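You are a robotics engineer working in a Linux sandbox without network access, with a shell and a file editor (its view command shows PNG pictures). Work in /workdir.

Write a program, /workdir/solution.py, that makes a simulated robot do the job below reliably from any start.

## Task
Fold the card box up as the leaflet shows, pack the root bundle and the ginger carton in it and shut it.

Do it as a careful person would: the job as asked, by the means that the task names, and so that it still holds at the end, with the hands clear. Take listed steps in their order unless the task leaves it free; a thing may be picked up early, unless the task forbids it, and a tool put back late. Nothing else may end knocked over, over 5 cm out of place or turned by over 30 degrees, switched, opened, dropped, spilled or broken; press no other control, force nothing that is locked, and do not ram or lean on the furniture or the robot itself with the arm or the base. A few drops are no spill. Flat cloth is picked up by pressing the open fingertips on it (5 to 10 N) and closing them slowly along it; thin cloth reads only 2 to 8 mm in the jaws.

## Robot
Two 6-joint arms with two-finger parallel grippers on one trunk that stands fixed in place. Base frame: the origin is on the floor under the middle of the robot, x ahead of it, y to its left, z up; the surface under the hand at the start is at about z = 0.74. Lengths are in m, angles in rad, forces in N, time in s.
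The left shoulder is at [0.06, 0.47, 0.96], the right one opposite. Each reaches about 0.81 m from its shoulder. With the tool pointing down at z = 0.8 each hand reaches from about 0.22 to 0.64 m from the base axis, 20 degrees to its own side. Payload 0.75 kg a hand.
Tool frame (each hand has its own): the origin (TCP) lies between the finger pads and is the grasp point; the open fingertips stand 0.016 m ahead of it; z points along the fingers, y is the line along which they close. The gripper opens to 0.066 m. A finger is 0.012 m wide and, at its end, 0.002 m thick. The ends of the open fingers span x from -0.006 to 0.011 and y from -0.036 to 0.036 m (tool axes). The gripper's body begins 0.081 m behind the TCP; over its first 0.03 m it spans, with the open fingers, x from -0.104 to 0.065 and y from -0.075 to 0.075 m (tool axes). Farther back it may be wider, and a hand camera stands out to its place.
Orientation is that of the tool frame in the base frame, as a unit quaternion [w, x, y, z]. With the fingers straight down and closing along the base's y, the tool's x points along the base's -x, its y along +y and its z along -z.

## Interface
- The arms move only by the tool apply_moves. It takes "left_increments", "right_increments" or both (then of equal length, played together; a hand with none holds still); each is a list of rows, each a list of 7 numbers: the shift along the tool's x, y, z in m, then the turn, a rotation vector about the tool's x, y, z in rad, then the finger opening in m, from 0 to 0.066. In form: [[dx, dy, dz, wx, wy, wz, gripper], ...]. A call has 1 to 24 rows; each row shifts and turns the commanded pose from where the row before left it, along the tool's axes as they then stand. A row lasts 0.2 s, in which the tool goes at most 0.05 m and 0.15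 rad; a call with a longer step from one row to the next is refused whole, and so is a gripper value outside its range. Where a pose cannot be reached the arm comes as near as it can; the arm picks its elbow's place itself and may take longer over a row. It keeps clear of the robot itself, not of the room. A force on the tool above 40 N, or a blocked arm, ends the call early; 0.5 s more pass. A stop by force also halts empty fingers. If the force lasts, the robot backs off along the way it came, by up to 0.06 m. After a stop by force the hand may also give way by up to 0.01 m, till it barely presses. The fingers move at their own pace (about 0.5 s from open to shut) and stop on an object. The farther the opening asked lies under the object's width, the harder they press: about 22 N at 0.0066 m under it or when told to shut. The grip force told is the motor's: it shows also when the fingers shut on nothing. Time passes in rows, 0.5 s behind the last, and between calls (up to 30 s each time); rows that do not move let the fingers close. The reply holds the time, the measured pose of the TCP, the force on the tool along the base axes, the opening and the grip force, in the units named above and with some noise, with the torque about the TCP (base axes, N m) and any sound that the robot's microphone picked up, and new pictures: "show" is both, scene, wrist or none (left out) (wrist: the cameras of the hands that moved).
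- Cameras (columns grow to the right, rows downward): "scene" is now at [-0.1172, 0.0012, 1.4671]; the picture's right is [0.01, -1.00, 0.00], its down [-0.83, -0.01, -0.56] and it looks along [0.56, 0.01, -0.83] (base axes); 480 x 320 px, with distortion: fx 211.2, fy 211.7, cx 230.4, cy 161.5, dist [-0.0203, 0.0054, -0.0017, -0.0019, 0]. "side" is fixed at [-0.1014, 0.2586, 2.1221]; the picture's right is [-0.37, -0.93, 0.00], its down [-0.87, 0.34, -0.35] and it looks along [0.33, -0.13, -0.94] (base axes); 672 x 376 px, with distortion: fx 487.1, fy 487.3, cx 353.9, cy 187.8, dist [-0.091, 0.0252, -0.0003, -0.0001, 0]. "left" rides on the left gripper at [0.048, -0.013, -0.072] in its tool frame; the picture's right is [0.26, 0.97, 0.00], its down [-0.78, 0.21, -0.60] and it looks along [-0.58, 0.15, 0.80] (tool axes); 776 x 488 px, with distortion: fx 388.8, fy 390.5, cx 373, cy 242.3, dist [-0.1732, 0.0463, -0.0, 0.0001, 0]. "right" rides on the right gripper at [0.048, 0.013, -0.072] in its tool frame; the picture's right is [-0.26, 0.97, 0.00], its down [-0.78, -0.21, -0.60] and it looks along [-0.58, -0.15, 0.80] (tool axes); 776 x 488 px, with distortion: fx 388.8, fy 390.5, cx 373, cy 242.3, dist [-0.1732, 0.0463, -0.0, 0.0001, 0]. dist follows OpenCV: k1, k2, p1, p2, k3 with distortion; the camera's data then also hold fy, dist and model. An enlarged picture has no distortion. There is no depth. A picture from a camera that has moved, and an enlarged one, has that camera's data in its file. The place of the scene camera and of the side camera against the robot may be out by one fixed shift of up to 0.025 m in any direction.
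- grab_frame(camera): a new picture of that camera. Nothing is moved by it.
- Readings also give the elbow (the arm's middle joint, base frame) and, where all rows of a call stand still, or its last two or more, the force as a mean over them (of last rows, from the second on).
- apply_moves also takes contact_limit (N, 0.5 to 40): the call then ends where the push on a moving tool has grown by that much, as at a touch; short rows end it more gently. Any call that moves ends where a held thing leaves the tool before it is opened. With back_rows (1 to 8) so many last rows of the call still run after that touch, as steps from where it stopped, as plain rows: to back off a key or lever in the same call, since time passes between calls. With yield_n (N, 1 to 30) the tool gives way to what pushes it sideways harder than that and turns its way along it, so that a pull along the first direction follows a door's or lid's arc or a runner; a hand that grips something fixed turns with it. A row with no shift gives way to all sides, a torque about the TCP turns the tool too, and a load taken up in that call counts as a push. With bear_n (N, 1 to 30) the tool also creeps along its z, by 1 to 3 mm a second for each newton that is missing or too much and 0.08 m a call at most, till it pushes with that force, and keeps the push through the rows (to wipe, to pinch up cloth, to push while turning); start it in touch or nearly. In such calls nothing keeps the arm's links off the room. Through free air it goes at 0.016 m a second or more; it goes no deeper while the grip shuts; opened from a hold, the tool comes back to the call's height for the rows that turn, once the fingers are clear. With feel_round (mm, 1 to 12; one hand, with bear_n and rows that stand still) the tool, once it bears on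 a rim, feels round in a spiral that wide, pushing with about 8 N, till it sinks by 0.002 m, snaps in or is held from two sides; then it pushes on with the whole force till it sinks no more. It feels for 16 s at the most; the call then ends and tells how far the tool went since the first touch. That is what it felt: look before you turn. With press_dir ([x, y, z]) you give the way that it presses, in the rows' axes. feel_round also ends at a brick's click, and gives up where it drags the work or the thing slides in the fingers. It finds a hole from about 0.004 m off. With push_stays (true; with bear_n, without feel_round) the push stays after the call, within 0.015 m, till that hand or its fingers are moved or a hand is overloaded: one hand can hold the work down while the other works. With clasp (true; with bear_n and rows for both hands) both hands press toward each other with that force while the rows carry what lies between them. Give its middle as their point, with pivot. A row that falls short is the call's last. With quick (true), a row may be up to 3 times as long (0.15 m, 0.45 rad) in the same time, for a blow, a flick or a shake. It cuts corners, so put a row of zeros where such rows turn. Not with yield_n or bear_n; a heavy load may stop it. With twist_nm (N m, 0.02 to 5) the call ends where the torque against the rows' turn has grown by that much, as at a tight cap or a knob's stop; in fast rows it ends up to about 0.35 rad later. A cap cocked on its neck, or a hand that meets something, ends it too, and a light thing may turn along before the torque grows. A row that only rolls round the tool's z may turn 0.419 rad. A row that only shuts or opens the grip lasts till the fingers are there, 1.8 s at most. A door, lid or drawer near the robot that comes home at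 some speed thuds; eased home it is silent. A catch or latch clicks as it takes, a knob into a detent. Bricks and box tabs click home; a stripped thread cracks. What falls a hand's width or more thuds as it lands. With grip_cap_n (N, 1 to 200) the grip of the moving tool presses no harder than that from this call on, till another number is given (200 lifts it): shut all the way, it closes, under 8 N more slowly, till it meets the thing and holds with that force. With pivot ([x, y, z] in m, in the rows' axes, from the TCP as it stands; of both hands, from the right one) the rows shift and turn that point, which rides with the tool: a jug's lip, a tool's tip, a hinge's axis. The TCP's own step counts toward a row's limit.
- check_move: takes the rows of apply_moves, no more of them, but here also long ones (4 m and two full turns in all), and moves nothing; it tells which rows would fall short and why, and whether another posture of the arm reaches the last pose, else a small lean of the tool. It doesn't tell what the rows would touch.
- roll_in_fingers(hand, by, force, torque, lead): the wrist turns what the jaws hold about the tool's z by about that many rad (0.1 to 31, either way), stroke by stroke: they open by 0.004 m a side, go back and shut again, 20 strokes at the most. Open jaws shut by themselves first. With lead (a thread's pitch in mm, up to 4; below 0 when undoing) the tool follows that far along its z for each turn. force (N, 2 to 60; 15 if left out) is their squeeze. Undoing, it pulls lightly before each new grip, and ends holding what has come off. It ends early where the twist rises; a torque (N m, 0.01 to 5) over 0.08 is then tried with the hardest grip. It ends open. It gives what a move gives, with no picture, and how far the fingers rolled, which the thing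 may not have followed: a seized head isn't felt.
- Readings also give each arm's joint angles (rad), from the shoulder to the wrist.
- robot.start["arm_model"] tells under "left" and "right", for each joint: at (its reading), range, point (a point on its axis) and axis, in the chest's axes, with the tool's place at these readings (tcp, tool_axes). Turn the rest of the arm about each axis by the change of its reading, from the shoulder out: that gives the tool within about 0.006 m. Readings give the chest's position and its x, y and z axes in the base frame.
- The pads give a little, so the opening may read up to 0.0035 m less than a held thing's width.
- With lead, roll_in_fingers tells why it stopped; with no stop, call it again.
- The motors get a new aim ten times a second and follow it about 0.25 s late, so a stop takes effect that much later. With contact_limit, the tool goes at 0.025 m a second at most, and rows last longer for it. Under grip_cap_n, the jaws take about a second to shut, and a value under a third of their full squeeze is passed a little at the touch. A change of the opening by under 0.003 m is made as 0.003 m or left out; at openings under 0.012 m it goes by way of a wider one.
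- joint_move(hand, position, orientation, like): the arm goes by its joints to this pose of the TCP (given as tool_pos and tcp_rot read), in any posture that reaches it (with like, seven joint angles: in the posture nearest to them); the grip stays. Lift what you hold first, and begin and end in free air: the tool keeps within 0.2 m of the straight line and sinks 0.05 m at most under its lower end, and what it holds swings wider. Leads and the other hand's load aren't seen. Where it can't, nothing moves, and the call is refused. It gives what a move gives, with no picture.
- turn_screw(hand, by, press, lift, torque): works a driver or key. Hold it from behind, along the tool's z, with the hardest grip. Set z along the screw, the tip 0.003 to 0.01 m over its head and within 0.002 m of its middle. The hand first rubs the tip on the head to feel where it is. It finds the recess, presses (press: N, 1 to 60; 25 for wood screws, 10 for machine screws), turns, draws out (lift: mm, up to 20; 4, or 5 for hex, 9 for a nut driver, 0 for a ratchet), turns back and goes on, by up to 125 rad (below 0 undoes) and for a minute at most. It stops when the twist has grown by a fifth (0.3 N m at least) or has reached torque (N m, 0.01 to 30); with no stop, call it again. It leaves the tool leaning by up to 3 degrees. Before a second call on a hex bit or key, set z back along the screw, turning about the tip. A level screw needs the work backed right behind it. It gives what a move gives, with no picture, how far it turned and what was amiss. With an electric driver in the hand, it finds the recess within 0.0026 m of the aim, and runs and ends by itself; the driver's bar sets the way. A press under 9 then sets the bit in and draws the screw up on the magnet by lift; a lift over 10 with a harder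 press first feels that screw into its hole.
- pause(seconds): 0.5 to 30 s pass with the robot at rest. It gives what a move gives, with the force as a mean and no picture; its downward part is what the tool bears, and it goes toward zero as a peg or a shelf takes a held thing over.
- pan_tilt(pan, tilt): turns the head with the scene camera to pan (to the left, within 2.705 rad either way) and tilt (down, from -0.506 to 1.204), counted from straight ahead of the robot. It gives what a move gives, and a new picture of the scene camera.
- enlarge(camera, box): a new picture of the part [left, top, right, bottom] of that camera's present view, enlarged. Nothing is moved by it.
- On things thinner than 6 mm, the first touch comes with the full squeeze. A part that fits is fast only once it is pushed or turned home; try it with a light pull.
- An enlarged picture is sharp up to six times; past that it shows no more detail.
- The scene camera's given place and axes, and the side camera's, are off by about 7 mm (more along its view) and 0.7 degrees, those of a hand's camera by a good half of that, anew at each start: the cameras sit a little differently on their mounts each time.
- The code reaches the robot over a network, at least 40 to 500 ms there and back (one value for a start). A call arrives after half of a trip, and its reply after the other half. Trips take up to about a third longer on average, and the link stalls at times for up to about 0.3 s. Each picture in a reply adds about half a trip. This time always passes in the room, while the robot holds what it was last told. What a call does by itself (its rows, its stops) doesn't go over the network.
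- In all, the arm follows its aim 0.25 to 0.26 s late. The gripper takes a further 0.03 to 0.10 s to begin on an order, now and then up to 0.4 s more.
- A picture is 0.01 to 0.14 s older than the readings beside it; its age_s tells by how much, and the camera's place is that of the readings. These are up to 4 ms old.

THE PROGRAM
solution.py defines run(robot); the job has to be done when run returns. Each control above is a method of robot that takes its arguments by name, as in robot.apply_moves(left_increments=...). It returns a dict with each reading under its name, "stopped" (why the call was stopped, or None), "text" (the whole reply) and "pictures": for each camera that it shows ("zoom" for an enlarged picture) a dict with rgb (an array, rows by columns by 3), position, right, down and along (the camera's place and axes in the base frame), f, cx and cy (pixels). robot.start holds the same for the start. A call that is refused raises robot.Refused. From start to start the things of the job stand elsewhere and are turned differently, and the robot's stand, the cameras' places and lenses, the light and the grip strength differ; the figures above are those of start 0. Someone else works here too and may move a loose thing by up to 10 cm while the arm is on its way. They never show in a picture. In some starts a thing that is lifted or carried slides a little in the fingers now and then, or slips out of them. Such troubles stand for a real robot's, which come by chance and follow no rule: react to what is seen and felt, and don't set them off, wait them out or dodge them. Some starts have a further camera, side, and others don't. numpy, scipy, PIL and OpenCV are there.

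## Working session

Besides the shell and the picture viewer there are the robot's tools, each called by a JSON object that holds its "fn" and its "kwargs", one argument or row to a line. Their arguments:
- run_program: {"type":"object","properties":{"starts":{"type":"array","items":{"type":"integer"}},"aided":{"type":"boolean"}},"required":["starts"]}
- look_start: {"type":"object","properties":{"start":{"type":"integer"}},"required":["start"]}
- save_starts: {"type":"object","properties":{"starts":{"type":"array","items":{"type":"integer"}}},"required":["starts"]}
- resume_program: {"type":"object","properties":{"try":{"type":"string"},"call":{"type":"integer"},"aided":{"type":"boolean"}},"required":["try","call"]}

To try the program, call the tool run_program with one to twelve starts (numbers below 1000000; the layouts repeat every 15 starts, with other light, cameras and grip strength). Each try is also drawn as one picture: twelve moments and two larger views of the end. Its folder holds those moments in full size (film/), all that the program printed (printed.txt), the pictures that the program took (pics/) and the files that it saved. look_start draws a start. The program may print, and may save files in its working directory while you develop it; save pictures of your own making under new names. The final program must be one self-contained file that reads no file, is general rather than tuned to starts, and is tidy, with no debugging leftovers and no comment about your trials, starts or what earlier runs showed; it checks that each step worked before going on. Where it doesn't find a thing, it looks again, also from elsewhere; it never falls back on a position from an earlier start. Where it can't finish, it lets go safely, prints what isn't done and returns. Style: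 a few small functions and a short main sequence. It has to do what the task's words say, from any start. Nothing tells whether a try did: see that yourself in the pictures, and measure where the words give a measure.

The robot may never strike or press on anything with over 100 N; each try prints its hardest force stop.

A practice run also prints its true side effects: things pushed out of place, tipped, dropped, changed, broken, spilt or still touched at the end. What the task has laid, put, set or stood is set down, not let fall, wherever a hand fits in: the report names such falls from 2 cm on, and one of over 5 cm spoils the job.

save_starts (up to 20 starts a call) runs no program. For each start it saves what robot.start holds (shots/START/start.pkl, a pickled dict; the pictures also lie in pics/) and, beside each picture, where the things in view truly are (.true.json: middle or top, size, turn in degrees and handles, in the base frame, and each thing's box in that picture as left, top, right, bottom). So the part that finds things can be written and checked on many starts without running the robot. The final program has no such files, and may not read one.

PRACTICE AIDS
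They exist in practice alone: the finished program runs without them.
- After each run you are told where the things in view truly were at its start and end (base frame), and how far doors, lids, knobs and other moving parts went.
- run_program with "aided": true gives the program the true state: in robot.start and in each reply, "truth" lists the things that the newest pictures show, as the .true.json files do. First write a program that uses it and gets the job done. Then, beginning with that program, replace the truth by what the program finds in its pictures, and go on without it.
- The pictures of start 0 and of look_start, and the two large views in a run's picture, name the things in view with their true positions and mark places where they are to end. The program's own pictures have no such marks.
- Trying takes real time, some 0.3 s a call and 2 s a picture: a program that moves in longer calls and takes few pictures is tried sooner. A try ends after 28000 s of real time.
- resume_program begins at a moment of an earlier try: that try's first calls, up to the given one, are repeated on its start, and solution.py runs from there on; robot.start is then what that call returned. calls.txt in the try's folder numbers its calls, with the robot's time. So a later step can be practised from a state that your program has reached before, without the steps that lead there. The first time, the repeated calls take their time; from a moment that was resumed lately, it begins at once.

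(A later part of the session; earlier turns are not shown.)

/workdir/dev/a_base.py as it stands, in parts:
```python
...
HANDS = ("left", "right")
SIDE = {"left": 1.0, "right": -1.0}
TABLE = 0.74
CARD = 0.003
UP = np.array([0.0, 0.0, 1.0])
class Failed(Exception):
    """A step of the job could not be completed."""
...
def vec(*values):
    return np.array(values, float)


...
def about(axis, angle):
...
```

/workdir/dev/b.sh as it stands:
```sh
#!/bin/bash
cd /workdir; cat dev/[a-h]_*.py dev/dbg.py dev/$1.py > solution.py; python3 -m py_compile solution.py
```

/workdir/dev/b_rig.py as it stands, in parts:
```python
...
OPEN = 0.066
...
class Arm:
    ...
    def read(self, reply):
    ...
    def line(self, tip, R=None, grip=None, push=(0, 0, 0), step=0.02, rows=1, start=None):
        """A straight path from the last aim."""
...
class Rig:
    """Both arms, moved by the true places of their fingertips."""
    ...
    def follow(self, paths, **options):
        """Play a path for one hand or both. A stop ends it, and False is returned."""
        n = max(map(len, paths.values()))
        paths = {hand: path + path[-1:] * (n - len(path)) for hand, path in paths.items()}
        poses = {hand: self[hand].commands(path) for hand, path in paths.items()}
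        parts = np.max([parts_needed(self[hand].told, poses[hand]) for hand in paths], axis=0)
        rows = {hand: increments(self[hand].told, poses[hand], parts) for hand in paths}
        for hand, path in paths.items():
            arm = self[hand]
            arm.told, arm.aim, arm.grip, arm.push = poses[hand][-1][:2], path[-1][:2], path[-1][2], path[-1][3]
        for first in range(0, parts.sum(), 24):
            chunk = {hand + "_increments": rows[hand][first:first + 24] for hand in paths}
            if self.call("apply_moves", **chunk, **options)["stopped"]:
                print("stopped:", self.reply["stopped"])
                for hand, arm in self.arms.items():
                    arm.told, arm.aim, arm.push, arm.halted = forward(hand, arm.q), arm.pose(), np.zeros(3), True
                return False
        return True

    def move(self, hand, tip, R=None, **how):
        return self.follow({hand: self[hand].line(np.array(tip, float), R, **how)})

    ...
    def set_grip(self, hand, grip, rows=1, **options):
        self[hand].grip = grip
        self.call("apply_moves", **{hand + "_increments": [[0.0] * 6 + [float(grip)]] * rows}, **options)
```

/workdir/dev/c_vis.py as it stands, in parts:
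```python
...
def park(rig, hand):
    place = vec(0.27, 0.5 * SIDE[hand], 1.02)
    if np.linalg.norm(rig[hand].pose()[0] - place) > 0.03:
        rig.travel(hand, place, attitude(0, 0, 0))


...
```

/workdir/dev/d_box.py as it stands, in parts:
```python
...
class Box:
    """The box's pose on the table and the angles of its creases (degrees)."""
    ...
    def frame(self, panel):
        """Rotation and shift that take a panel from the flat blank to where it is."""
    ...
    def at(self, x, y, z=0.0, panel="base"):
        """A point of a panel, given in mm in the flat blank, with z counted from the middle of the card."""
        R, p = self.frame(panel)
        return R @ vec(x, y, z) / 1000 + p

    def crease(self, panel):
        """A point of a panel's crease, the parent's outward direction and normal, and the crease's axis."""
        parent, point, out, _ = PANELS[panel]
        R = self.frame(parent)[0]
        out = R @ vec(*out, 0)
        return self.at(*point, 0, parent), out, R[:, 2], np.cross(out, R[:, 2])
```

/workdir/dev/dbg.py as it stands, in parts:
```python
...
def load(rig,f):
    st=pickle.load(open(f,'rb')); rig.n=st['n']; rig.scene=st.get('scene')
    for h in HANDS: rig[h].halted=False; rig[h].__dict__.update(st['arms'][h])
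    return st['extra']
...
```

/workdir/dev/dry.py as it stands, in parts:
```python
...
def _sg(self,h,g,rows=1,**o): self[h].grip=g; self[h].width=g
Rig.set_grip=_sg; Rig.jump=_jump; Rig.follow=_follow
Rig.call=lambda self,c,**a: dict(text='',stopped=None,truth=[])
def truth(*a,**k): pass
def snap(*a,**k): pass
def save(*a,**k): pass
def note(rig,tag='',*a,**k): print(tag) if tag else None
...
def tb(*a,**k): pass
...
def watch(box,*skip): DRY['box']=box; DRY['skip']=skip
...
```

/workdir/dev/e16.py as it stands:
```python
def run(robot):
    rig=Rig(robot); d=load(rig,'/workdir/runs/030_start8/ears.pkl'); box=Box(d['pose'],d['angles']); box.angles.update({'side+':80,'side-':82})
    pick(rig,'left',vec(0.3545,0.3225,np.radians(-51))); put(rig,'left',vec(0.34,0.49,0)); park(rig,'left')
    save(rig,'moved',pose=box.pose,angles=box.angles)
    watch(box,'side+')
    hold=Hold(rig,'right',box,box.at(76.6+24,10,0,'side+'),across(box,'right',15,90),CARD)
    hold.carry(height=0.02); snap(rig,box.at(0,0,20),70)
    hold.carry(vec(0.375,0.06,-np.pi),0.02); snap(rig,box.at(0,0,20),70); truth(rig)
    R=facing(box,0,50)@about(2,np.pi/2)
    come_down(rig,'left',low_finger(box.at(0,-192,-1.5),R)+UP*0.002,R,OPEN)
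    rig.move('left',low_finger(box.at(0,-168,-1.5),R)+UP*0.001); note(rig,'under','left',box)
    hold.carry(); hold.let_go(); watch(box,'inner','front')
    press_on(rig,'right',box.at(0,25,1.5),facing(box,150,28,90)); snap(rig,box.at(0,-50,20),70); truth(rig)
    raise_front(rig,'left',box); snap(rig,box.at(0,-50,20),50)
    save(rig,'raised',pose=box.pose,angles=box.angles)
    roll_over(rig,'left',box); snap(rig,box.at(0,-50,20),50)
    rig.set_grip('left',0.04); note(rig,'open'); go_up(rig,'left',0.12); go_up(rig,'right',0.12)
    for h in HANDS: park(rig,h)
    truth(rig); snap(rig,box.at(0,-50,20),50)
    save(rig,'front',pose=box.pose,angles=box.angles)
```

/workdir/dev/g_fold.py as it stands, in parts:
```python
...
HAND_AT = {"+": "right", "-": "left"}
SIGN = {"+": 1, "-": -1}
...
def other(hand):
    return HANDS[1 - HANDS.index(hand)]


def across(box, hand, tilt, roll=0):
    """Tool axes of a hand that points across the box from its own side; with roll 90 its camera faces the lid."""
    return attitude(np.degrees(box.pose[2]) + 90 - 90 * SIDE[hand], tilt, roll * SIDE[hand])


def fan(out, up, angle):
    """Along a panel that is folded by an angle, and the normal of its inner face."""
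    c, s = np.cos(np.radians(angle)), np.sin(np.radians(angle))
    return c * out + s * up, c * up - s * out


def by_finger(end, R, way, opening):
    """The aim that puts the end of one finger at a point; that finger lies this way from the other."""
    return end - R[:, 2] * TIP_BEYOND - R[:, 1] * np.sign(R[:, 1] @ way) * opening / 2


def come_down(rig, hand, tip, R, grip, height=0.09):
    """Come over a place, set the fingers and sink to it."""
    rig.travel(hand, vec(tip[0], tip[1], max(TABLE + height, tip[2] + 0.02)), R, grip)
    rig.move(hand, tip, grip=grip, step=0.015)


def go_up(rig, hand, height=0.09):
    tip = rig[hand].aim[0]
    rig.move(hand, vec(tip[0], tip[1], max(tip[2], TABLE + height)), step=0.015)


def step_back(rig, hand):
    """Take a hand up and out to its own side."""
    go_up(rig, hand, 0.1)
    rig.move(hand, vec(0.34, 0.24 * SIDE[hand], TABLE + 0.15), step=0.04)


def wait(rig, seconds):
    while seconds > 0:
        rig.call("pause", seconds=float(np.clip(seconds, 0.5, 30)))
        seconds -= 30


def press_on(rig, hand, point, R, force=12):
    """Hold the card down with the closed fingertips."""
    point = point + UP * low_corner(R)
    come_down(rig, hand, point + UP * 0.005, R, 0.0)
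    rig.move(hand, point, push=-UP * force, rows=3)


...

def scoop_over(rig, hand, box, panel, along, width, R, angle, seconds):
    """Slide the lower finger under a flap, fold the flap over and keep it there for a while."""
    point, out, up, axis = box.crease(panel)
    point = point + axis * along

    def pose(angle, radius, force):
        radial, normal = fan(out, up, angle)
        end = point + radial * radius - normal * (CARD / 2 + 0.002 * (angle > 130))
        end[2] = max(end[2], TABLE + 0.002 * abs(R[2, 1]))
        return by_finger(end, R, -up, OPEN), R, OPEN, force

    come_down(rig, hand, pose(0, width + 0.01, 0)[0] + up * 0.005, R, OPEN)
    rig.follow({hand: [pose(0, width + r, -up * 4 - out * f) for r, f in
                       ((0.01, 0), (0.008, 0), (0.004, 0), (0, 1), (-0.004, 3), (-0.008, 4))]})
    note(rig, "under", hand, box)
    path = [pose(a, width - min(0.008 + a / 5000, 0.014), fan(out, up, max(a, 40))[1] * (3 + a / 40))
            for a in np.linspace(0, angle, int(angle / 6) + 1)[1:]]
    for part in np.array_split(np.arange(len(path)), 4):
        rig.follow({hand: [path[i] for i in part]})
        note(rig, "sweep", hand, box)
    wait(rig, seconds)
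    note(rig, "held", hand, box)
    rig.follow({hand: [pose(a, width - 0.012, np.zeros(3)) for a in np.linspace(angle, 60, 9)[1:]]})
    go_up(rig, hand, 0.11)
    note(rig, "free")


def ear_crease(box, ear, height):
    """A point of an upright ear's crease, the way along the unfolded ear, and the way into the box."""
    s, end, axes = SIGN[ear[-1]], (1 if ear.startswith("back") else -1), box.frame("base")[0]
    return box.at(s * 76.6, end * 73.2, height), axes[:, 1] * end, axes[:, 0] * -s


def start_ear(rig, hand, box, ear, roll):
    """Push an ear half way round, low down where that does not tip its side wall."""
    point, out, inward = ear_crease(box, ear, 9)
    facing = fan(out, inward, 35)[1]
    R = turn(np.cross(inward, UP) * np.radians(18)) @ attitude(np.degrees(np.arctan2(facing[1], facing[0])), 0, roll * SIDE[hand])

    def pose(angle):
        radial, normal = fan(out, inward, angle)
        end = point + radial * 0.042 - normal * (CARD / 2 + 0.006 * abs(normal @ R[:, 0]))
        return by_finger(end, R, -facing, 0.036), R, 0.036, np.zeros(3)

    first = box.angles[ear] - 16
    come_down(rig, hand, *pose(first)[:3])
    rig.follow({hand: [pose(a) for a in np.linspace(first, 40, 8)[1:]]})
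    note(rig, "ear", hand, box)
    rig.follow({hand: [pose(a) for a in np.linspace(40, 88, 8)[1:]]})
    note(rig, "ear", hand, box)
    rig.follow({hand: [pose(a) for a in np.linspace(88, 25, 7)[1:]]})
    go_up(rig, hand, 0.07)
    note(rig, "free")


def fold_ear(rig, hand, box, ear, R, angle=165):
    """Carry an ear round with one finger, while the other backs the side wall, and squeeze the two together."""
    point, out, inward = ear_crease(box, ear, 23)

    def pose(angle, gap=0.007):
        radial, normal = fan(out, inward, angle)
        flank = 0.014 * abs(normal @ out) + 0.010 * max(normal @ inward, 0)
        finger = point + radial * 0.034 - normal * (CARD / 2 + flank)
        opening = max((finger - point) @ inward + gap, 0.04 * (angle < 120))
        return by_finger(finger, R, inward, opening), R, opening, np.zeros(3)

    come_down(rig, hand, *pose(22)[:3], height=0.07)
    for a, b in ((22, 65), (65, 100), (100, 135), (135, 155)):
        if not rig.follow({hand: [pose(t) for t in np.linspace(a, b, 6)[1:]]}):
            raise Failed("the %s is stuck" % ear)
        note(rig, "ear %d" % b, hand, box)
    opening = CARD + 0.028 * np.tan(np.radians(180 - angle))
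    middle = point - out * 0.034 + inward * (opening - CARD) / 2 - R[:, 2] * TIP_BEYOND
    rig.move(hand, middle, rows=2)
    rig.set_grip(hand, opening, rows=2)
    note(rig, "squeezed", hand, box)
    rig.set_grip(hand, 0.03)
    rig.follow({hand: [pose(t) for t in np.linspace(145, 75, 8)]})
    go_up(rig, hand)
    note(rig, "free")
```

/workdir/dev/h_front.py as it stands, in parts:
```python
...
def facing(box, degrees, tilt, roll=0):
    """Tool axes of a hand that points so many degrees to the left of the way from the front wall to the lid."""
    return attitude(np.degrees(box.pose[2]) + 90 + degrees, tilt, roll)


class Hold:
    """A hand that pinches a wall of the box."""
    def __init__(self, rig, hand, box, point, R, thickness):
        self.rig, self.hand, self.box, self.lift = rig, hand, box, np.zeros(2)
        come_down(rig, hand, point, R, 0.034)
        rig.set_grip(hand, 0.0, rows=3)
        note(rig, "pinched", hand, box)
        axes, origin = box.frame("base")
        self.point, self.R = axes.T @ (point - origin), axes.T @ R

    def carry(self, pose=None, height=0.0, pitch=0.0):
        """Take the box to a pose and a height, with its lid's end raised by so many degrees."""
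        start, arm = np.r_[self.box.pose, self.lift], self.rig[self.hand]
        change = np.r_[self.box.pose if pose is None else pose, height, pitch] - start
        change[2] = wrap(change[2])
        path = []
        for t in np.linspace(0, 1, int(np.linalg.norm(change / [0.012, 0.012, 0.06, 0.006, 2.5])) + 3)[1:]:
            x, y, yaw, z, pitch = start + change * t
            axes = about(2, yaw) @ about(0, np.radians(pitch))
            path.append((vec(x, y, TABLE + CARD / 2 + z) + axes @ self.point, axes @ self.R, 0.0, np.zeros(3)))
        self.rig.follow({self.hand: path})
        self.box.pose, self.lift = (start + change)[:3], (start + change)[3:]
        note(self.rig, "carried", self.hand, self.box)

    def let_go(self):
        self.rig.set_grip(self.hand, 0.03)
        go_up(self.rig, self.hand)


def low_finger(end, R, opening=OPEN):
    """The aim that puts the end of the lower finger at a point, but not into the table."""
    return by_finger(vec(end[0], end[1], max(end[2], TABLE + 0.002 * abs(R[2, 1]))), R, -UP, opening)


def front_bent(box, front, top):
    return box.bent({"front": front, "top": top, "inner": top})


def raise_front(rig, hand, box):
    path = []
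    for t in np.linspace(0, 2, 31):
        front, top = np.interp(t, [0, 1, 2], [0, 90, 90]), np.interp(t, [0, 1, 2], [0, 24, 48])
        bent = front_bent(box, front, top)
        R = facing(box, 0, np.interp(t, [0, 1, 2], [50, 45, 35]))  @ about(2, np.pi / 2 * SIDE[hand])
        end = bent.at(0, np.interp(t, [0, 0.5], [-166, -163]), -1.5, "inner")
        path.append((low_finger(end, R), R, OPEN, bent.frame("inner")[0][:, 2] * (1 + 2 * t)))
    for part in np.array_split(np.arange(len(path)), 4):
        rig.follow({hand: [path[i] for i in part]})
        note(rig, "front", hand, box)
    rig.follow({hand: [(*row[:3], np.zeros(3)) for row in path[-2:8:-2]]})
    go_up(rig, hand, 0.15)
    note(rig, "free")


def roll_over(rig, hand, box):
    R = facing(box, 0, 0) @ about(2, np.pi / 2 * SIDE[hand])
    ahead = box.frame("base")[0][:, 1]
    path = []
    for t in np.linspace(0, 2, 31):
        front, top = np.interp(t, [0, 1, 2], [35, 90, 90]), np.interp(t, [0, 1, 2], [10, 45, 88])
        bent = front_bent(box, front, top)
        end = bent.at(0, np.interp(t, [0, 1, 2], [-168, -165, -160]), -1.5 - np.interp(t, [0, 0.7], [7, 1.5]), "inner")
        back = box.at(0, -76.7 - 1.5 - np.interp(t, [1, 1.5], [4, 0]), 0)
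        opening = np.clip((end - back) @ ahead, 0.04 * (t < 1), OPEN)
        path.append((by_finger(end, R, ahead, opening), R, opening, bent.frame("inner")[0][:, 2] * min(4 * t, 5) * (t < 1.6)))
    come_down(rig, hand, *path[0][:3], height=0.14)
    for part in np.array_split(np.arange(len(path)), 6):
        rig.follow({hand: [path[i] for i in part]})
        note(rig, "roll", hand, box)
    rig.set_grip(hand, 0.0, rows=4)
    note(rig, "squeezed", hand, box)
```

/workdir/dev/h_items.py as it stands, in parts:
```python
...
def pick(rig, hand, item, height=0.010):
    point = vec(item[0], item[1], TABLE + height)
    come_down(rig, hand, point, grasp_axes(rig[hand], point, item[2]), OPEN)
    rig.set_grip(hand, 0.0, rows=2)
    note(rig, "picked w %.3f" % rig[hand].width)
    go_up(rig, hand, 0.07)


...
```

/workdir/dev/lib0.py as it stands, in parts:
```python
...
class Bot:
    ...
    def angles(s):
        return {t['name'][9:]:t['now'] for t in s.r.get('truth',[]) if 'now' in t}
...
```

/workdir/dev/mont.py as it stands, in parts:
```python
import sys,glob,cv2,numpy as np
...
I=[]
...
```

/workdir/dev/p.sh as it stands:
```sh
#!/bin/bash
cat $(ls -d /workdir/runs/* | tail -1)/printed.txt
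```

```bash
cd /workdir/dev; python3 - <<'E'
s=open('h_front.py').read()
s=s[:s.index('def raise_front')]+'''def raise_front(rig, hand, box):
    """With the lower finger, stand the front wall up and bend the inner wall over till it lies level."""
    path = []
    for t in np.linspace(0, 2, 31):
        front, top, spot, tilt, opening = (np.interp(t, [0, 0.5, 1, 1.5, 2], values) for values in (
            [0, 45, 90, 90, 90], [0, 12, 24, 33, 42], [-168, -164, -163, -160, -156], [48, 46, 44, 40, 35],
            [0.032, 0.032, 0.032, 0.026, 0.016]))
        bent, R = front_bent(box, front, top), facing(box, 0, tilt, 90 * SIDE[hand])
        path.append((low_finger(bent.at(0, spot, -1.5, "inner"), R, opening), R, opening,
                     bent.frame("inner")[0][:, 2] * (1 + 2 * t)))
    for part in np.array_split(np.arange(len(path)), 4):
        rig.follow({hand: [path[i] for i in part]})
        note(rig, "front", hand, box)


def roll_over(rig, hand, box):
    """Fold the inner wall down with the far finger, while the near one backs the front wall."""
    R, ahead = facing(box, 0, 0, 90 * SIDE[hand]), box.frame("base")[0][:, 1]
    path = []
    for top in np.r_[[42] * 6, np.linspace(42, 87, 16)]:
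        bent = front_bent(box, 90, top)
        end = bent.at(0, np.interp(top, [42, 87], [-169, -161]), -1.5, "inner")
        opening = min((end - box.at(0, -78.2 - np.interp(top, [50, 65], [4, 0]))) @ ahead, 0.016 + 0.006 * len(path))
        path.append((by_finger(end, R, ahead, opening), R, opening, -UP * np.interp(top, [60, 80], [4, 0])))
    path = rig[hand].line(*path[0], rows=8) + path[1:]
    for part in np.array_split(np.arange(len(path)), 6):
        rig.follow({hand: [path[i] for i in part]})
        note(rig, "roll", hand, box)
    rig.set_grip(hand, 0.0, rows=4)
    note(rig, "squeezed", hand, box)
'''
open('h_front.py','w').write(s)
s=open('e16.py').read()
s=s.replace("R=facing(box,0,50)@about(2,np.pi/2)","R=facing(box,0,48,90)").replace("-1.5),R)+UP*0.002,R,OPEN)","-1.5),R,0.032)+UP*0.002,R,0.032)").replace("-1.5),R)+UP*0.001","-1.5),R,0.032)+UP*0.001")
s=s.replace("box.at(0,25,1.5),facing(box,150,28,90)","box.at(10,22,1.5),facing(box,150,24,-60)")
s=s.replace("    roll_over(","    go_up(rig,'right',0.08); park(rig,'right')\n    roll_over(")
open('e16.py','w').write(s)
E
python3 dry.py e16
```

```text
picked w 0.000
pinched
carried
   move r carry<run: rf-1-front ear-=2
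carried
under
carried
   move r move<come_down: rf-1-back ear+=1
   move r move<press_on: rf-1-back ear+=0
   move l raise_front<run: rf-1-back ear+=0
front
   move l raise_front<run: rf-1-back ear+=0 Lf-1-Rrail=17
front
   move l raise_front<run: Lf-1-Rrail=17 rf-1-back ear+=0
front
   move l raise_front<run: rf-1-back ear+=0
front
   move r move<go_up: Lrail-Rrail=17
roll
roll
roll
roll
roll
roll
squeezed
open
```

```bash
cd /workdir/dev; sed -i 's/box.at(10,22,1.5),facing(box,150,24,-60)/box.at(3,18,1.5),facing(box,155,23,-30)/' e16.py; python3 dry.py e16 | grep move; ./b.sh e16
```

```text
   move r carry<run: rf-1-front ear-=2
```

{"fn": "resume_program", "kwargs": {
  "try": "030_start8",
  "call": 257,
  "aided": true
}}

```text
start 8: the program ran to its end; ended at 651 s after 53 calls; force stops 1, the hardest at 45 N; side effects: none; picture: runs/031_start8/film.png
truly, at the start (base frame, m): card box middle [0.403, 0.006, 0.741], turned -164.0 degrees; root bundle middle [0.356, 0.323, 0.751], turned -51.0 degrees; card box inside top [0.403, 0.004, 0.743], turned -164.0 degrees; ginger carton middle [0.389, -0.432, 0.75], turned 77.0 degrees; card box right front ear middle [0.278, 0.077, 0.741], turned to -0.0 degrees (shut 90.0, open 0.0); card box right back ear middle [0.334, -0.118, 0.741], turned to 0.0 degrees (shut 90.0, open 0.0); card box right lid wing middle [0.371, -0.21, 0.741], turned to 0.0 degrees (shut 90.0, open 0.0); card box front wall middle [0.375, 0.103, 0.741], turned to -0.0 degrees (shut 90.0, open 0.0); card box wall top middle [0.367, 0.129, 0.741], turned to -0.0 degrees (shut 90.0, open 0.0); card box right side middle [0.306, -0.022, 0.741], turned to -0.0 degrees (shut 90.0, open 0.0); card box inner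 wall middle [0.36, 0.155, 0.741], turned to 0.0 degrees (shut 90.0, open 0.0); card box lid middle [0.457, -0.183, 0.741], turned to 0.0 degrees (shut 90.0, open 0.0); card box back wall middle [0.431, -0.091, 0.741], turned to -0.0 degrees (shut 90.0, open 0.0); card box lid flap middle [0.483, -0.27, 0.741], turned to 0.0 degrees (shut 90.0, open 0.0); card box left front ear middle [0.471, 0.132, 0.741], turned to -0.0 degrees (shut 90.0, open 0.0); card box left side middle [0.5, 0.034, 0.741], turned to -0.0 degrees (shut 90.0, open 0.0)
truly, at the end (base frame, m): card box middle [0.383, 0.022, 0.742], turned -180.0 degrees; root bundle middle [0.339, 0.489, 0.751], turned 0.0 degrees; card box inside top [0.383, 0.021, 0.743], turned -180.0 degrees; ginger carton middle [0.389, -0.432, 0.75], turned 77.0 degrees; card box lid flap middle [0.384, -0.265, 0.742], turned to 0.1 degrees (shut 90.0, open 0.0); card box right lid wing middle [0.293, -0.177, 0.742], turned to 0.1 degrees (shut 90.0, open 0.0)
truly, parts that move: card box right front ear turns from 90 (shut) to 0 (open) degrees: -0 at the start, -11.6 to 168.9 on the way, 91.1 at the end; card box right back ear turns from 90 (shut) to 0 (open) degrees: 0 at the start, -12.2 to 163.8 on the way, 85.9 at the end; card box right lid wing turns from 90 (shut) to 0 (open) degrees: 0 at the start, 0 to 0.1 on the way, 0.1 at the end; card box front wall turns from 90 (shut) to 0 (open) degrees: -0 at the start, -0 to 98.8 on the way, 55 at the end; card box wall top turns from 90 (shut) to 0 (open) degrees: -0 at the start, -0.1 to 75.5 on the way, 41.1 at the end; card box right side turns from 90 (shut) to 0 (open) degrees: -0 at the start, -0 to 92 on the way, 86.9 at the end; card box inner wall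 turns from 90 (shut) to 0 (open) degrees: 0 at the start, 0 to 27.1 on the way, 10.7 at the end; card box lid turns from 90 (shut) to 0 (open) degrees: 0 at the start, -0.2 to 0.2 on the way, 0 at the end
picked w 0.048 #260  ls=82 lfe=95 lbe=97 rfe=91 rbe=86
CHECKPOINT moved call 268
pinched #271 r err [ 0.6 -0.6 -0.8] F [ 0. -0.  5.] w 1.9 rs=76
carried #272 r err [-0.2  0.  -2.4] F [  1.  -3. -10.] w 1.9 rs=70
carried #276 r err [ 1.1  0.1 -1.7] F [ 8. 25.  2.] w 1.9 rs=69
 #278 t None {'rs': 68.9, 'rbe': 86.5, 'rfe': 90.8, 'lbe': 96.7, 'lfe': 94.9, 'ls': 82.1} [([0.378, 0.063, 0.752], -180.0, 6)]
under #281 l err [-0.5 -1.8  0.8] F [11. -4.  8.] w 32.1 fw=1
carried #282 r err [ 0.9 -0.6  0. ] F [2. 2. 6.] w 1.9 rs=75 iw=2 wt=2 fw=5
 #289 t None {'iw': 1.7, 'wt': 2.1, 'rbe': 86.5, 'fw': 4.5, 'lbe': 96.7, 'rs': 75.4, 'ls': 82.1, 'rfe': 90.8, 'lfe': 94.9} [([0.38, 0.062, 0.741], 180.0, 0)]
front #290 l err [-0.2 -0.4  1.9] F [  3.  -6. -10.] w 32.1 iw=7 wt=8 fw=46
front #291 l err [ 2.  -1.5 -0.8] F [ 12. -12.   6.] w 32.0 iw=12 wt=19 fw=97 rfe=125 ls=76 lfe=131
front #292 l err [1.6 3.  1.6] F [11. -8.  9.] w 24.8 wt=36 fw=99 rs=74 rfe=134 ls=73
front #293 l err [0.7 3.1 2.3] F [ 9. -8. 11.] w 17.5 iw=11 wt=54 fw=97 rfe=124 lfe=125 ls=74
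CHECKPOINT raised call 294
roll #297 l err [ 1.2  1.  -0.5] F [ 12. -11.   8.] w 17.0 wt=58 fw=96 rfe=121 lfe=122 rs=77 ls=76
roll #298 l err [-0.4  3.5  1.5] F [-11.  17.   2.] w 27.7 wt=59 rs=77 ls=78
roll #299 l err [-0.7  2.7  1.4] F [-4.  7. 11.] w 46.1 wt=66 fw=93 rfe=119 lfe=120 rs=81 ls=81
roll #300 l err [-1.   7.6 15.5] F [ 1.  4. 26.] w 38.9 iw=27 wt=59 rs=83 ls=83
stopped: stopped in row 5 (left hand): the force on the tool passed its limit at 45 N (the readings are from after the stop); the commanded pose is now the measured one
roll #301 l err [0. 0. 0.] F [-0. -1.  2.] w 40.5 wt=67 iw=21 fw=92 rfe=114 lfe=115 rs=85 ls=85
roll #302 l err [-5.7 15.8 31.1] F [-7. 12. 14.] w 12.9 wt=74 iw=14 rfe=110 lfe=110 rs=86 ls=86
squeezed #303 l err [-7.2 14.4 31.4] F [-2.  5. 10.] w 0.0 wt=76 iw=12 fw=89 rfe=101 lfe=100
open #305  wt=73 iw=14 fw=91 rfe=100 lbe=96
 #309 t None {} [([0.383, 0.022, 0.742], -180.0, 0)]
CHECKPOINT front call 310
```

```bash
cd /workdir; python3 dev/mont.py 31 zoom 3 520
```

```text
(no output)
```

View /tmp/a.png

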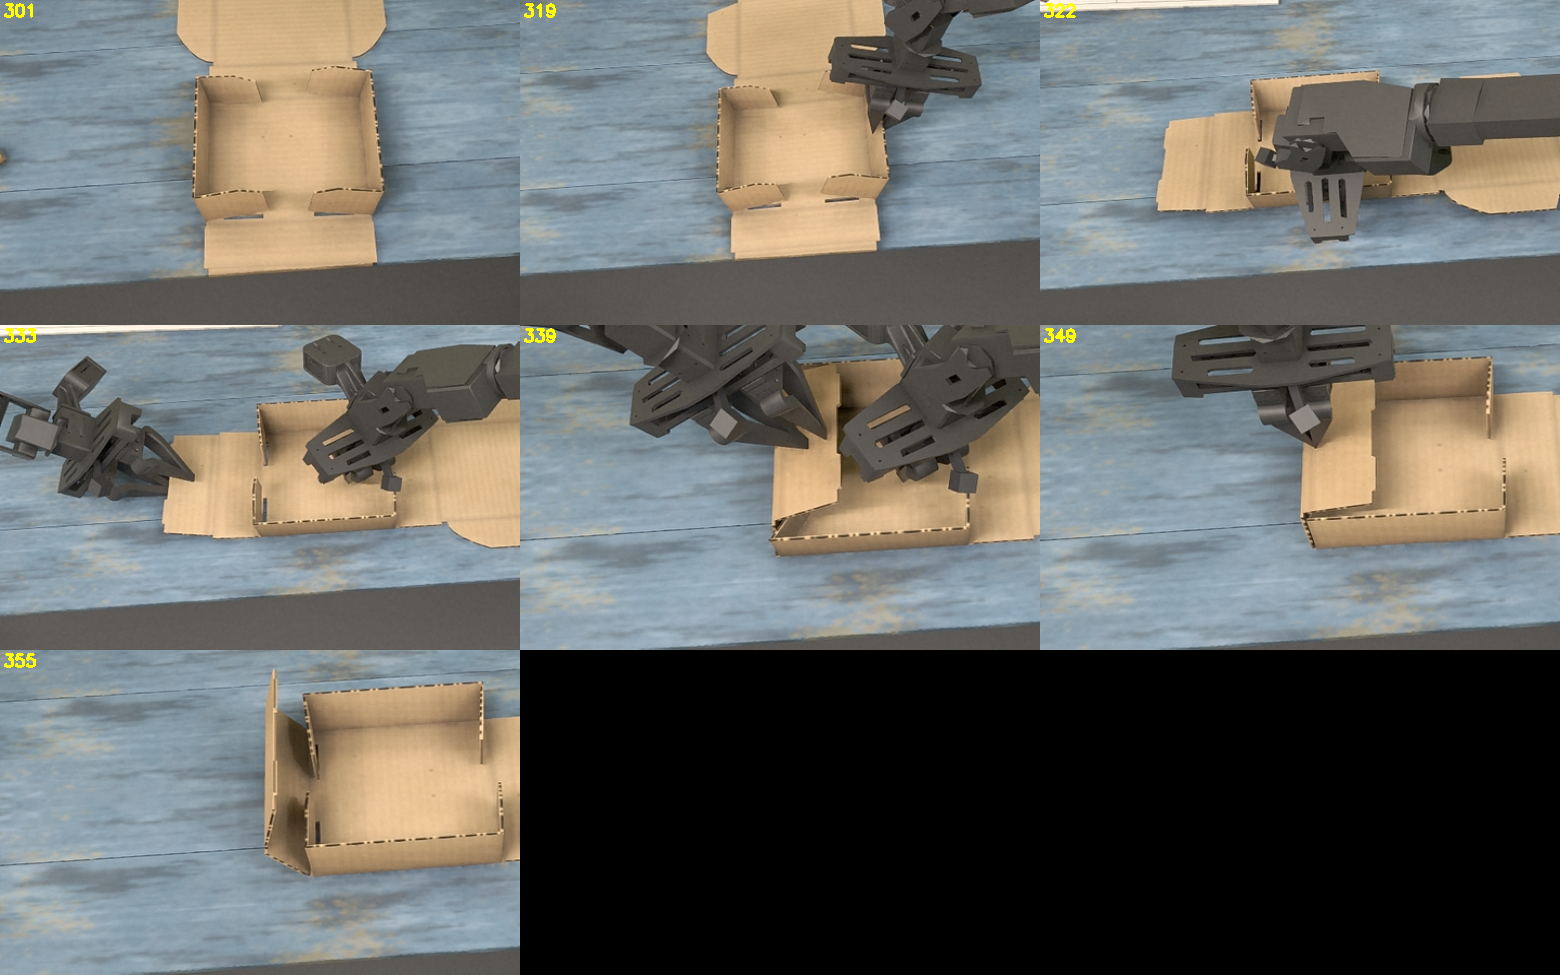

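```bash
cd /workdir/dev
python3 - <<'E'
s=open('g_fold.py').read()
s=s[:s.index('def fold_ear')]+'''def fold_ear(rig, hand, box, ear, R, angle=157):
    """Carry an ear round with one finger, while the other backs the side wall."""
    point, out, inward = ear_crease(box, ear, 23)

    def pose(angle):
        radial, normal = fan(out, inward, angle)
        flank = 0.014 * abs(normal @ out) + 0.010 * max(normal @ inward, 0)
        finger = point + radial * 0.034 - normal * (CARD / 2 + flank)
        opening = max((finger - point) @ inward + np.interp(angle, [100, 135], [0.007, 0.002]), 0.04 * (angle < 100))
        return by_finger(finger, R, inward, opening), R, opening, np.zeros(3)

    come_down(rig, hand, *pose(22)[:3], height=0.07)
    for a, b in ((22, 100), (100, 135), (135, angle)):
        if not rig.follow({hand: [pose(t) for t in np.linspace(a, b, 6 + 4 * (a < 50))[1:]]}):
            raise Failed("the %s is stuck" % ear)
        note(rig, "ear %d" % b)
    rig.follow({hand: [pose(t) for t in np.linspace(angle, 70, 9)[1:]]})
    go_up(rig, hand)
    note(rig, "free")
'''
s=s.replace('''    rig.follow({hand: [pose(a) for a in np.linspace(first, 40, 8)[1:]]})
    note(rig, "ear", hand, box)
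    rig.follow({hand: [pose(a) for a in np.linspace(40, 88, 8)[1:]]})
    note(rig, "ear", hand, box)
''','''    rig.follow({hand: [pose(a) for a in np.linspace(first, 88, 15)[1:]]})
    note(rig, "ear")
''').replace("np.array_split(np.arange(len(path)), 4):\n        rig.follow({hand: [path[i] for i in part]})\n        note(rig, \"sweep\"","np.array_split(np.arange(len(path)), 1):\n        rig.follow({hand: [path[i] for i in part]})\n        note(rig, \"sweep\"")
open('g_fold.py','w').write(s)
s=open('h_front.py').read()
s=s.replace('''    def carry(self, pose=None, height=0.0, pitch=0.0):
        """Take the box to a pose and a height, with its lid's end raised by so many degrees."""''','''    def carry(self, pose=None, pitch=0.0):
        """Slide the box to a pose, and tip it over its front edge (or, below 0, its back edge) by so many degrees."""''')
s=s.replace("self.lift = rig, hand, box, np.zeros(2)","self.pitch = rig, hand, box, 0.0").replace("np.r_[self.box.pose, self.lift]","np.r_[self.box.pose, self.pitch]").replace("else pose, height, pitch]","else pose, pitch]")
s=s.replace("[0.012, 0.012, 0.06, 0.006, 2.5]","[0.012, 0.012, 0.06, 2]").replace("x, y, yaw, z, pitch = start + change * t","x, y, yaw, pitch = start + change * t\n            z = 0.0767 * abs(np.sin(np.radians(pitch)))").replace("self.box.pose, self.lift = (start + change)[:3], (start + change)[3:]","self.box.pose, self.pitch = (start + change)[:3], (start + change)[3]")
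s=s[:s.index('def front_bent')]+'''def front_bent(box, front, over):
    """The box with its front wall raised, and the inner wall bent over from it by so many degrees."""
    top = np.interp(over, [0, 20, 100, 180], [0, 11, 85, 90])
    return box.bent({"front": front, "top": top, "inner": over - top})


def raise_front(rig, hand, box):
    """With the lower finger, stand the front wall up and bend the inner wall over till it lies level."""
    path = []
    for t in np.linspace(0, 4, 33):
        front, over, spot, tilt, opening, force = (np.interp(t, range(5), values) for values in (
            [0, 45, 88, 89, 83], [0, 15, 22, 60, 92], [-168, -164, -163, -160, -156], [48, 46, 44, 40, 35],
            [0.032, 0.032, 0.032, 0.026, 0.016], [1, 1, 1, 2, 2]))
        bent, R = front_bent(box, front, over), facing(box, 0, tilt, 90 * SIDE[hand])
        path.append((low_finger(bent.at(0, spot, -1.5, "inner"), R, opening), R, opening,
                     bent.frame("inner")[0][:, 2] * force))
    for part in np.array_split(np.arange(len(path)), 4):
        rig.follow({hand: [path[i] for i in part]})
        note(rig, "front", hand, box)


def roll_over(rig, hand, box):
    """Fold the inner wall down with the far finger, while the near one backs the front wall."""
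    R, ahead = facing(box, 0, 0, 90 * SIDE[hand]), box.frame("base")[0][:, 1]
    path = []
    for over in np.r_[[92] * 6, np.linspace(92, 172, 16)]:
        bent = front_bent(box, np.interp(over, [92, 130, 160], [83, 86, 90]), over)
        end = bent.at(0, np.interp(over, [92, 172], [-169, -161]), -1.5, "inner")
        back = bent.at(0, -76.7 - (end[2] - TABLE) * 1000, -1.5 - np.interp(over, [105, 130], [4, 0]), "front")
        opening = min((end - back) @ ahead, 0.016 + 0.006 * len(path))
        path.append((by_finger(end, R, ahead, opening), R, opening, -UP * np.interp(over, [120, 160], [4, 0])))
    path = rig[hand].line(*path[0], rows=8) + path[1:]
    for part in np.array_split(np.arange(len(path)), 6):
        rig.follow({hand: [path[i] for i in part]})
        note(rig, "roll", hand, box)
        if rig[hand].pose()[0][2] > rig[hand].aim[0][2] + 0.008 or rig[hand].halted:
            return
    rig.set_grip(hand, 0.0, rows=4)
    note(rig, "squeezed", hand, box)
'''
open('h_front.py','w').write(s)
E
cat > e17.py <<'E'
def run(robot):
    rig=Rig(robot); box=Box(load(rig,'/workdir/runs/027_start8/nipped.pkl')['pose'])
    pick(rig,'left',vec(0.3545,0.3225,np.radians(-51))); put(rig,'left',vec(0.34,0.49,0)); park(rig,'left')
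    for s,a,t in (('+',148,25),('-',155,25)):
        h=HAND_AT[s]; watch(box,'side'+s)
        press_on(rig,other(h),box.at(-SIGN[s]*5,0,1.5),across(box,other(h),27,90))
        scoop_over(rig,h,box,'side'+s,0,0.048,across(box,h,50,90),a,t); box.angles['side'+s]=88
        park(rig,h); go_up(rig,other(h),0.11); park(rig,other(h))
    tb(rig,box); save(rig,'sides',pose=box.pose,angles=box.angles)
    for s in '+-':
        h=HAND_AT[s]
        for e,end in (('front ear',-1),('back ear',1)):
            watch(box,e+s,'side'+s); box.angles[e+s]=-18
            press_on(rig,other(h),box.at(-SIGN[s]*12,-end*38,1.5),across(box,other(h),26,-end*90))
            start_ear(rig,h,box,e+s,90*end)
            fold_ear(rig,h,box,e+s,across(box,h,10,90*end)); box.angles[e+s]=85; step_back(rig,h); go_up(rig,other(h),0.11)
        park(rig,h); park(rig,other(h)); tb(rig,box)
    save(rig,'ears',pose=box.pose,angles=box.angles)
    front(rig,box)
def front(rig,box):
    watch(box,'side+')
    hold=Hold(rig,'right',box,box.at(76.6+24,0,0,'side+'),facing(box,180,13),CARD)
    hold.carry(vec(0.36,0.06,-np.pi)); hold.carry(pitch=-4); truth(rig)
    R=facing(box,0,48,90)
    come_down(rig,'left',low_finger(box.at(0,-192,-1.5),R,0.032)+UP*0.002,R,0.032)
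    rig.move('left',low_finger(box.at(0,-168,-1.5),R,0.032)+UP*0.001); note(rig,'under','left',box)
    hold.carry(); hold.let_go(); watch(box,'inner','front')
    press_on(rig,'right',box.at(3,18,1.5),facing(box,155,23,-30)); truth(rig)
    save(rig,'under',pose=box.pose,angles=box.angles)
    front2(rig,box)
def front2(rig,box):
    raise_front(rig,'left',box); snap(rig,box.at(0,-50,20),50)
    go_up(rig,'right',0.08); park(rig,'right')
    roll_over(rig,'left',box); snap(rig,box.at(0,-50,20),50)
    rig.set_grip('left',0.04); note(rig,'open'); go_up(rig,'left',0.12)
    for h in HANDS: park(rig,h)
    truth(rig); snap(rig,box.at(0,-50,20),50)
    save(rig,'front',pose=box.pose,angles=box.angles)
E
python3 dry.py e17 | grep -v '^[a-z]' | sort | uniq -c | cut -c1-200; ./b.sh e17
```

```text
      1    move l fold_ear<run: lf+1-leaf=6 lbody-leaf=5
      1    move l move<come_down: lf+1-leaf=6 lbody-leaf=6
      1    move l move<come_down: lrail-leaf=-4 lbody-leaf=8
      1    move l move<step_back: lbrk-leaf=0
      1    move l scoop_over<run: Lf-1-Rrail=5
      1    move l scoop_over<run: Lf-1-Rrail=6
      1    move l start_ear<run: Lrail-Rcam=13
      2    move l start_ear<run: Lrail-Rcam=18
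      1    move l start_ear<run: lrail-leaf=-3 lbody-leaf=5 Lrail-Rcam=13
      1    move l travel<come_down: lrail-leaf=-4 lbody-leaf=8
      1    move l travel<come_down: lrail-leaf=7 lbody-leaf=6 lf+1-leaf=6
      1    move r carry<front: rf+1-front ear-=-1 rf-1-front ear-=-1
      1    move r scoop_over<run: Lf-1-Rf+1=19 Lrail-Rf+1=6
      1    move r scoop_over<run: Lrail-Rf+1=6 Lf-1-Rf+1=15
      2    move r start_ear<run: Lcam-Rrail=13
      2    move r start_ear<run: Lcam-Rrail=18
```

{"fn": "resume_program", "kwargs": {
  "try": "027_start8",
  "call": 119,
  "aided": true
}}

```text
start 8: the program ran to its end; ended at 605 s after 160 calls; force stops 3, the hardest at 40 N; side effects: none; picture: runs/032_start8/film.png
truly, at the start (base frame, m): card box middle [0.403, 0.006, 0.741], turned -164.0 degrees; root bundle middle [0.356, 0.323, 0.751], turned -51.0 degrees; card box inside top [0.403, 0.004, 0.743], turned -164.0 degrees; ginger carton middle [0.389, -0.432, 0.75], turned 77.0 degrees; card box right front ear middle [0.278, 0.077, 0.741], turned to -0.0 degrees (shut 90.0, open 0.0); card box right back ear middle [0.334, -0.118, 0.741], turned to 0.0 degrees (shut 90.0, open 0.0); card box right lid wing middle [0.371, -0.21, 0.741], turned to 0.0 degrees (shut 90.0, open 0.0); card box front wall middle [0.375, 0.103, 0.741], turned to -0.0 degrees (shut 90.0, open 0.0); card box wall top middle [0.367, 0.129, 0.741], turned to -0.0 degrees (shut 90.0, open 0.0); card box right side middle [0.306, -0.022, 0.741], turned to -0.0 degrees (shut 90.0, open 0.0); card box inner wall middle [0.36, 0.155, 0.741], turned to 0.0 degrees (shut 90.0, open 0.0); card box lid middle [0.457, -0.183, 0.741], turned to 0.0 degrees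 (shut 90.0, open 0.0); card box back wall middle [0.431, -0.091, 0.741], turned to -0.0 degrees (shut 90.0, open 0.0); card box lid flap middle [0.483, -0.27, 0.741], turned to 0.0 degrees (shut 90.0, open 0.0); card box left front ear middle [0.471, 0.132, 0.741], turned to -0.0 degrees (shut 90.0, open 0.0); card box left side middle [0.5, 0.034, 0.741], turned to -0.0 degrees (shut 90.0, open 0.0)
truly, at the end (base frame, m): card box middle [0.37, 0.049, 0.741], turned -89.0 degrees; root bundle middle [0.339, 0.489, 0.751], turned 0.0 degrees; card box inside top [0.372, 0.049, 0.743], turned -89.0 degrees; ginger carton middle [0.389, -0.432, 0.75], turned 77.0 degrees
truly, parts that move: card box right front ear turns from 90 (shut) to 0 (open) degrees: -0 at the start, -1.6 to 0.1 on the way, -0.4 at the end; card box right back ear turns from 90 (shut) to 0 (open) degrees: 0 at the start, -2.2 to 0 on the way, -0.4 at the end; card box right lid wing turns from 90 (shut) to 0 (open) degrees: 0 at the start, -0.1 to 0 on the way, 0 at the end; card box front wall turns from 90 (shut) to 0 (open) degrees: -0 at the start, -0.1 to 0.2 on the way, 0.1 at the end; card box wall top turns from 90 (shut) to 0 (open) degrees: -0 at the start, -0.2 to -0 on the way, -0.1 at the end; card box right side turns from 90 (shut) to 0 (open) degrees: -0 at the start, -0.1 to 41.2 on the way, 26.6 at the end; card box inner wall turns from 90 (shut) to 0 (open) degrees: 0 at the start, 0 to 0.2 on the way, 0.1 at the end; card box lid turns from 90 (shut) to 0 (open) degrees: 0 at the start, -0.2 to 0 on the way, -0 at the end
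7 r err [-0.  -1.7 -1. ] F [ 2. -2.  3.] w 66.0 
free #139  
stopped: stopped in row 6 (left hand): the force on the tool passed its limit at 40 N (the readings are from after the stop); the commanded pose is now the measured one
under #148 l err [0. 0. 0.] F [1. 3. 2.] w 65.5 
sweep #150 l err [-0.3 -1.6 -1.1] F [-11. -10.   6.] w 66.0 
held #151 l err [ 1.9 -0.5 -2. ] F [-3. -3.  4.] w 66.0 
free #153  
BOX #157 [ 0.372  0.05  -1.658] {'side+': 88, 'side-': 88}
CHECKPOINT sides call 157
ear #163  rfe=-2 rs=25
free #165  
ear 100 #168  
ear 135 #169  
ear 157 #170  
free #172  
ear #182  rbe=-2 rs=24 rfe=-0
free #184  
ear 100 #188  rs=19
ear 135 #189  rs=31
ear 157 #190  rs=41
stopped: stopped in row 5 (right hand): the force on the tool passed its limit at 40 N (the readings are from after the stop); the commanded pose is now the measured one
free #192  rbe=-0 rs=27
BOX #198 [ 0.374  0.056 -1.571] {'side+': 88, 'front ear+': 85, 'back ear+': 85, 'side-': 88}
ear #205  
free #207  
ear 100 #210  
ear 135 #211  
ear 157 #212  
free #214  
ear #224  
free #226  
ear 100 #229  
ear 135 #230  
ear 157 #231  
free #233  
BOX #240 [ 0.37   0.052 -1.571] {'side+': 88, 'front ear+': 85, 'back ear+': 85, 'side-': 88, 'front ear-': 85, 'back ear-': 85}
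CHECKPOINT ears call 240
pinched #244 r err [ 0.7 -0.2 -2.9] F [-7.  6.  4.] w 0.0 
carried #246 r err [-0.6  1.6 -1.8] F [10. 22.  2.] w 0.0 
carried #247 r err [ 0.7  2.5 -4.9] F [-10. -22.  -6.] w 0.0 
 #248 t None {'rs': 26.6, 'ls': 6.4} [([0.372, 0.052, 0.742], -90.0, 0)]
under #251 l err [0.  0.2 1.4] F [10. -4.  8.] w 32.0 
carried #252 r err [-0.   0.6 -1.8] F [ 9. 22.  3.] w 0.0 
 #258 t None {'ls': 6.4, 'rs': 26.6} [([0.372, 0.052, 0.741], -90.0, 0)]
CHECKPOINT under call 258
front #259 l err [ 1.  -0.3  2. ] F [  2.  -2. -10.] w 32.0 
front #260 l err [ 0.6 -1.7  0.6] F [12. -9.  5.] w 32.0 
front #261 l err [ 3.  -0.2 -0.7] F [ 10. -10.   5.] w 26.0 
front #262 l err [ 1.9 -0.2 -2.9] F [ 11. -11.   4.] w 17.0 
roll #267 l err [ 3.  -4.5 -2.6] F [ 13. -12.   2.] w 17.0 
roll #268 l err [ 2.1 -2.3 -3.8] F [-12.  14.  -4.] w 28.1 
roll #269 l err [ 1.8 -0.6 -3.3] F [-4.  3.  6.] w 49.6 
roll #270 l err [ 1.6 -2.8 -4.2] F [ 2. -2.  4.] w 38.8 
roll #271 l err [ 1.  -0.7 -1.4] F [-3.  5.  5.] w 24.8 
roll #272 l err [ 0.6 -1.8 -2.7] F [-12.  12.  -9.] w 13.8 
squeezed #273 l err [ 1.1 -2.2 -2.6] F [-12.  14.  -8.] w 0.0 
open #275  
 #278 t None {} [([0.37, 0.049, 0.741], -89.0, 0)]
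CHECKPOINT front call 279
```

```bash
cd /workdir; dev/p.sh | head -12 | cut -c1-200; sed -n 128,156p runs/032_start8/calls.txt | tr '\n' ';'
```

```text
picked w 0.048 #122  ls=6 rs=6
stopped: stopped in row 6 (right hand): the force on the tool passed its limit at 40 N (the readings are from after the stop); the commanded pose is now the measured one
under #135 r err [0. 0. 0.] F [-8.  5. -0.] w 65.6 
sweep #136 r err [ 1.8 -3.1 -0.1] F [10. -8.  6.] w 66.0 rs=38
held #137 r err [-0.  -1.7 -1. ] F [ 2. -2.  3.] w 66.0 
free #139  
stopped: stopped in row 6 (left hand): the force on the tool passed its limit at 40 N (the readings are from after the stop); the commanded pose is now the measured one
under #148 l err [0. 0. 0.] F [1. 3. 2.] w 65.5 
sweep #150 l err [-0.3 -1.6 -1.1] F [-11. -10.   6.] w 66.0 
held #151 l err [ 1.9 -0.5 -2. ] F [-3. -3.  4.] w 66.0 
free #153  
BOX #157 [ 0.372  0.05  -1.658] {'side+': 88, 'side-': 88}
128 266.4 s apply_moves;129 269.8 s apply_moves;130 270.5 s joint_move;131 272.3 s apply_moves;132 273.5 s apply_moves;133 276.8 s apply_moves;134 278.4 s apply_moves;135 280.2 s apply_moves;136 285.6 s apply_moves;137 311.1 s pause;138 313.3 s apply_moves;139 314.8 s apply_moves;140 317.2 s joint_move;141 319.3 s apply_moves;142 321.2 s joint_move;143 324.6 s apply_moves;144 326.4 s apply_moves;145 327.5 s apply_moves;146 330.7 s apply_moves;147 332.1 s apply_moves;148 333.7 s apply_moves;149 339.1 s apply_moves;150 339.8 s apply_moves;151 365.4 s pause;152 367.6 s apply_moves;153 369.0 s apply_moves;154 371.2 s joint_move;155 373.2 s apply_moves;156 375.1 s joint_move;
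```

View /workdir/runs/032_start8/film/03_250s.png

```text
The path /workdir/runs/032_start8/film/03_250s.png does not exist. Please provide a valid path.
```

```bash
cd /workdir/dev
python3 - <<'E'
s=open('b_rig.py').read()
s=s.replace('''                print("stopped:", self.reply["stopped"])
''','').replace('''                return False
        return True
''','''                raise Failed(self.reply["stopped"])
''').replace("A stop ends it, and False is returned.","A stop ends it, and sets both hands' aims to where they are.").replace("        return self.follow({hand: self[hand].line(","        self.follow({hand: self[hand].line(")
open('b_rig.py','w').write(s)
s=open('g_fold.py').read()
a,b=s.index('def scoop_over'),s.index('def ear_crease')
s=s[:a]+'''def scoop_over(rig, hand, box, panel, along, width, heading, angle, seconds):
    """Slip the lower finger under a flap, fold the flap over and keep it there for a while."""
    point, out, up, axis = box.crease(panel)
    point = point + axis * along

    def pose(angle, radius, force=0):
        radial, normal = fan(out, up, angle)
        R = facing(box, heading, np.interp(angle, [30, 120], [55, 48]), 90 * SIDE[hand])
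        end = point + radial * radius - normal * (CARD / 2 + 0.002 * (angle > 130))
        return low_finger(end, R), R, OPEN, normal * force

    tip, R = pose(0, width + 0.004)[:2]
    come_down(rig, hand, tip + up * 0.005, R, OPEN)
    rig.move(hand, tip, push=-up * 4, rows=4)
    note(rig, "touch", hand, box)
    tip[2] = rig[hand].pose()[0][2]
    rig.follow({hand: [(tip + up * rise - out * way, R, OPEN, np.zeros(3)) for way, rise in
                       ((0, 0), (0.002, 0.0008), (0.004, 0.0014), (0.007, 0.002), (0.01, 0.003), (0.012, 0.005))]})
    note(rig, "under", hand, box)
    rig.follow({hand: [pose(a, width - min(0.008 + a / 6000, 0.014), 2 + a / 40)
                       for a in np.linspace(12, angle, int(angle / 6))]})
    note(rig, "sweep", hand, box)
    wait(rig, seconds)
    rig.follow({hand: [pose(a, width - 0.012) for a in np.linspace(angle, 60, 9)[1:]]})
    go_up(rig, hand, 0.11)
    note(rig, "free")


'''+s[b:]
s=s.replace('''        if not rig.follow({hand: [pose(t) for t in np.linspace(a, b, 6 + 4 * (a < 50))[1:]]}):
            raise Failed("the %s is stuck" % ear)
''','''        rig.follow({hand: [pose(t) for t in np.linspace(a, b, 6 + 4 * (a < 50))[1:]]})
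''')
open('g_fold.py','w').write(s)
s=open('e17.py').read()
s=s.replace("across(box,h,50,90),a,t); box.angles['side'+s]=88","-90*SIDE[h],a,t); box.angles['side'+s]=88; assert rig.old[h[0]+'s']>75")
s=s.replace("step_back(rig,h); go_up","assert rig.old[h[0]+e[0]+'e']>65; step_back(rig,h); go_up")
open('e17.py','w').write(s)
s=open('dry.py').read()
s=s.replace("Rig.set_grip=_sg;","import collections\nRig.old=collections.defaultdict(lambda:90)\nRig.set_grip=_sg;")
open('dry.py','w').write(s)
E
python3 dry.py e17 | grep scoop | sort | uniq -c | cut -c1-200; ./b.sh e17
```

```text
      1    move l scoop_over<run: Lf-1-Rrail=2
      1    move l scoop_over<run: Lf-1-Rrail=3
      1    move r scoop_over<run: Lf-1-Rf+1=17 Lrail-Rf+1=4
      1    move r scoop_over<run: Lrail-Rf+1=4 Lf-1-Rf+1=14
```

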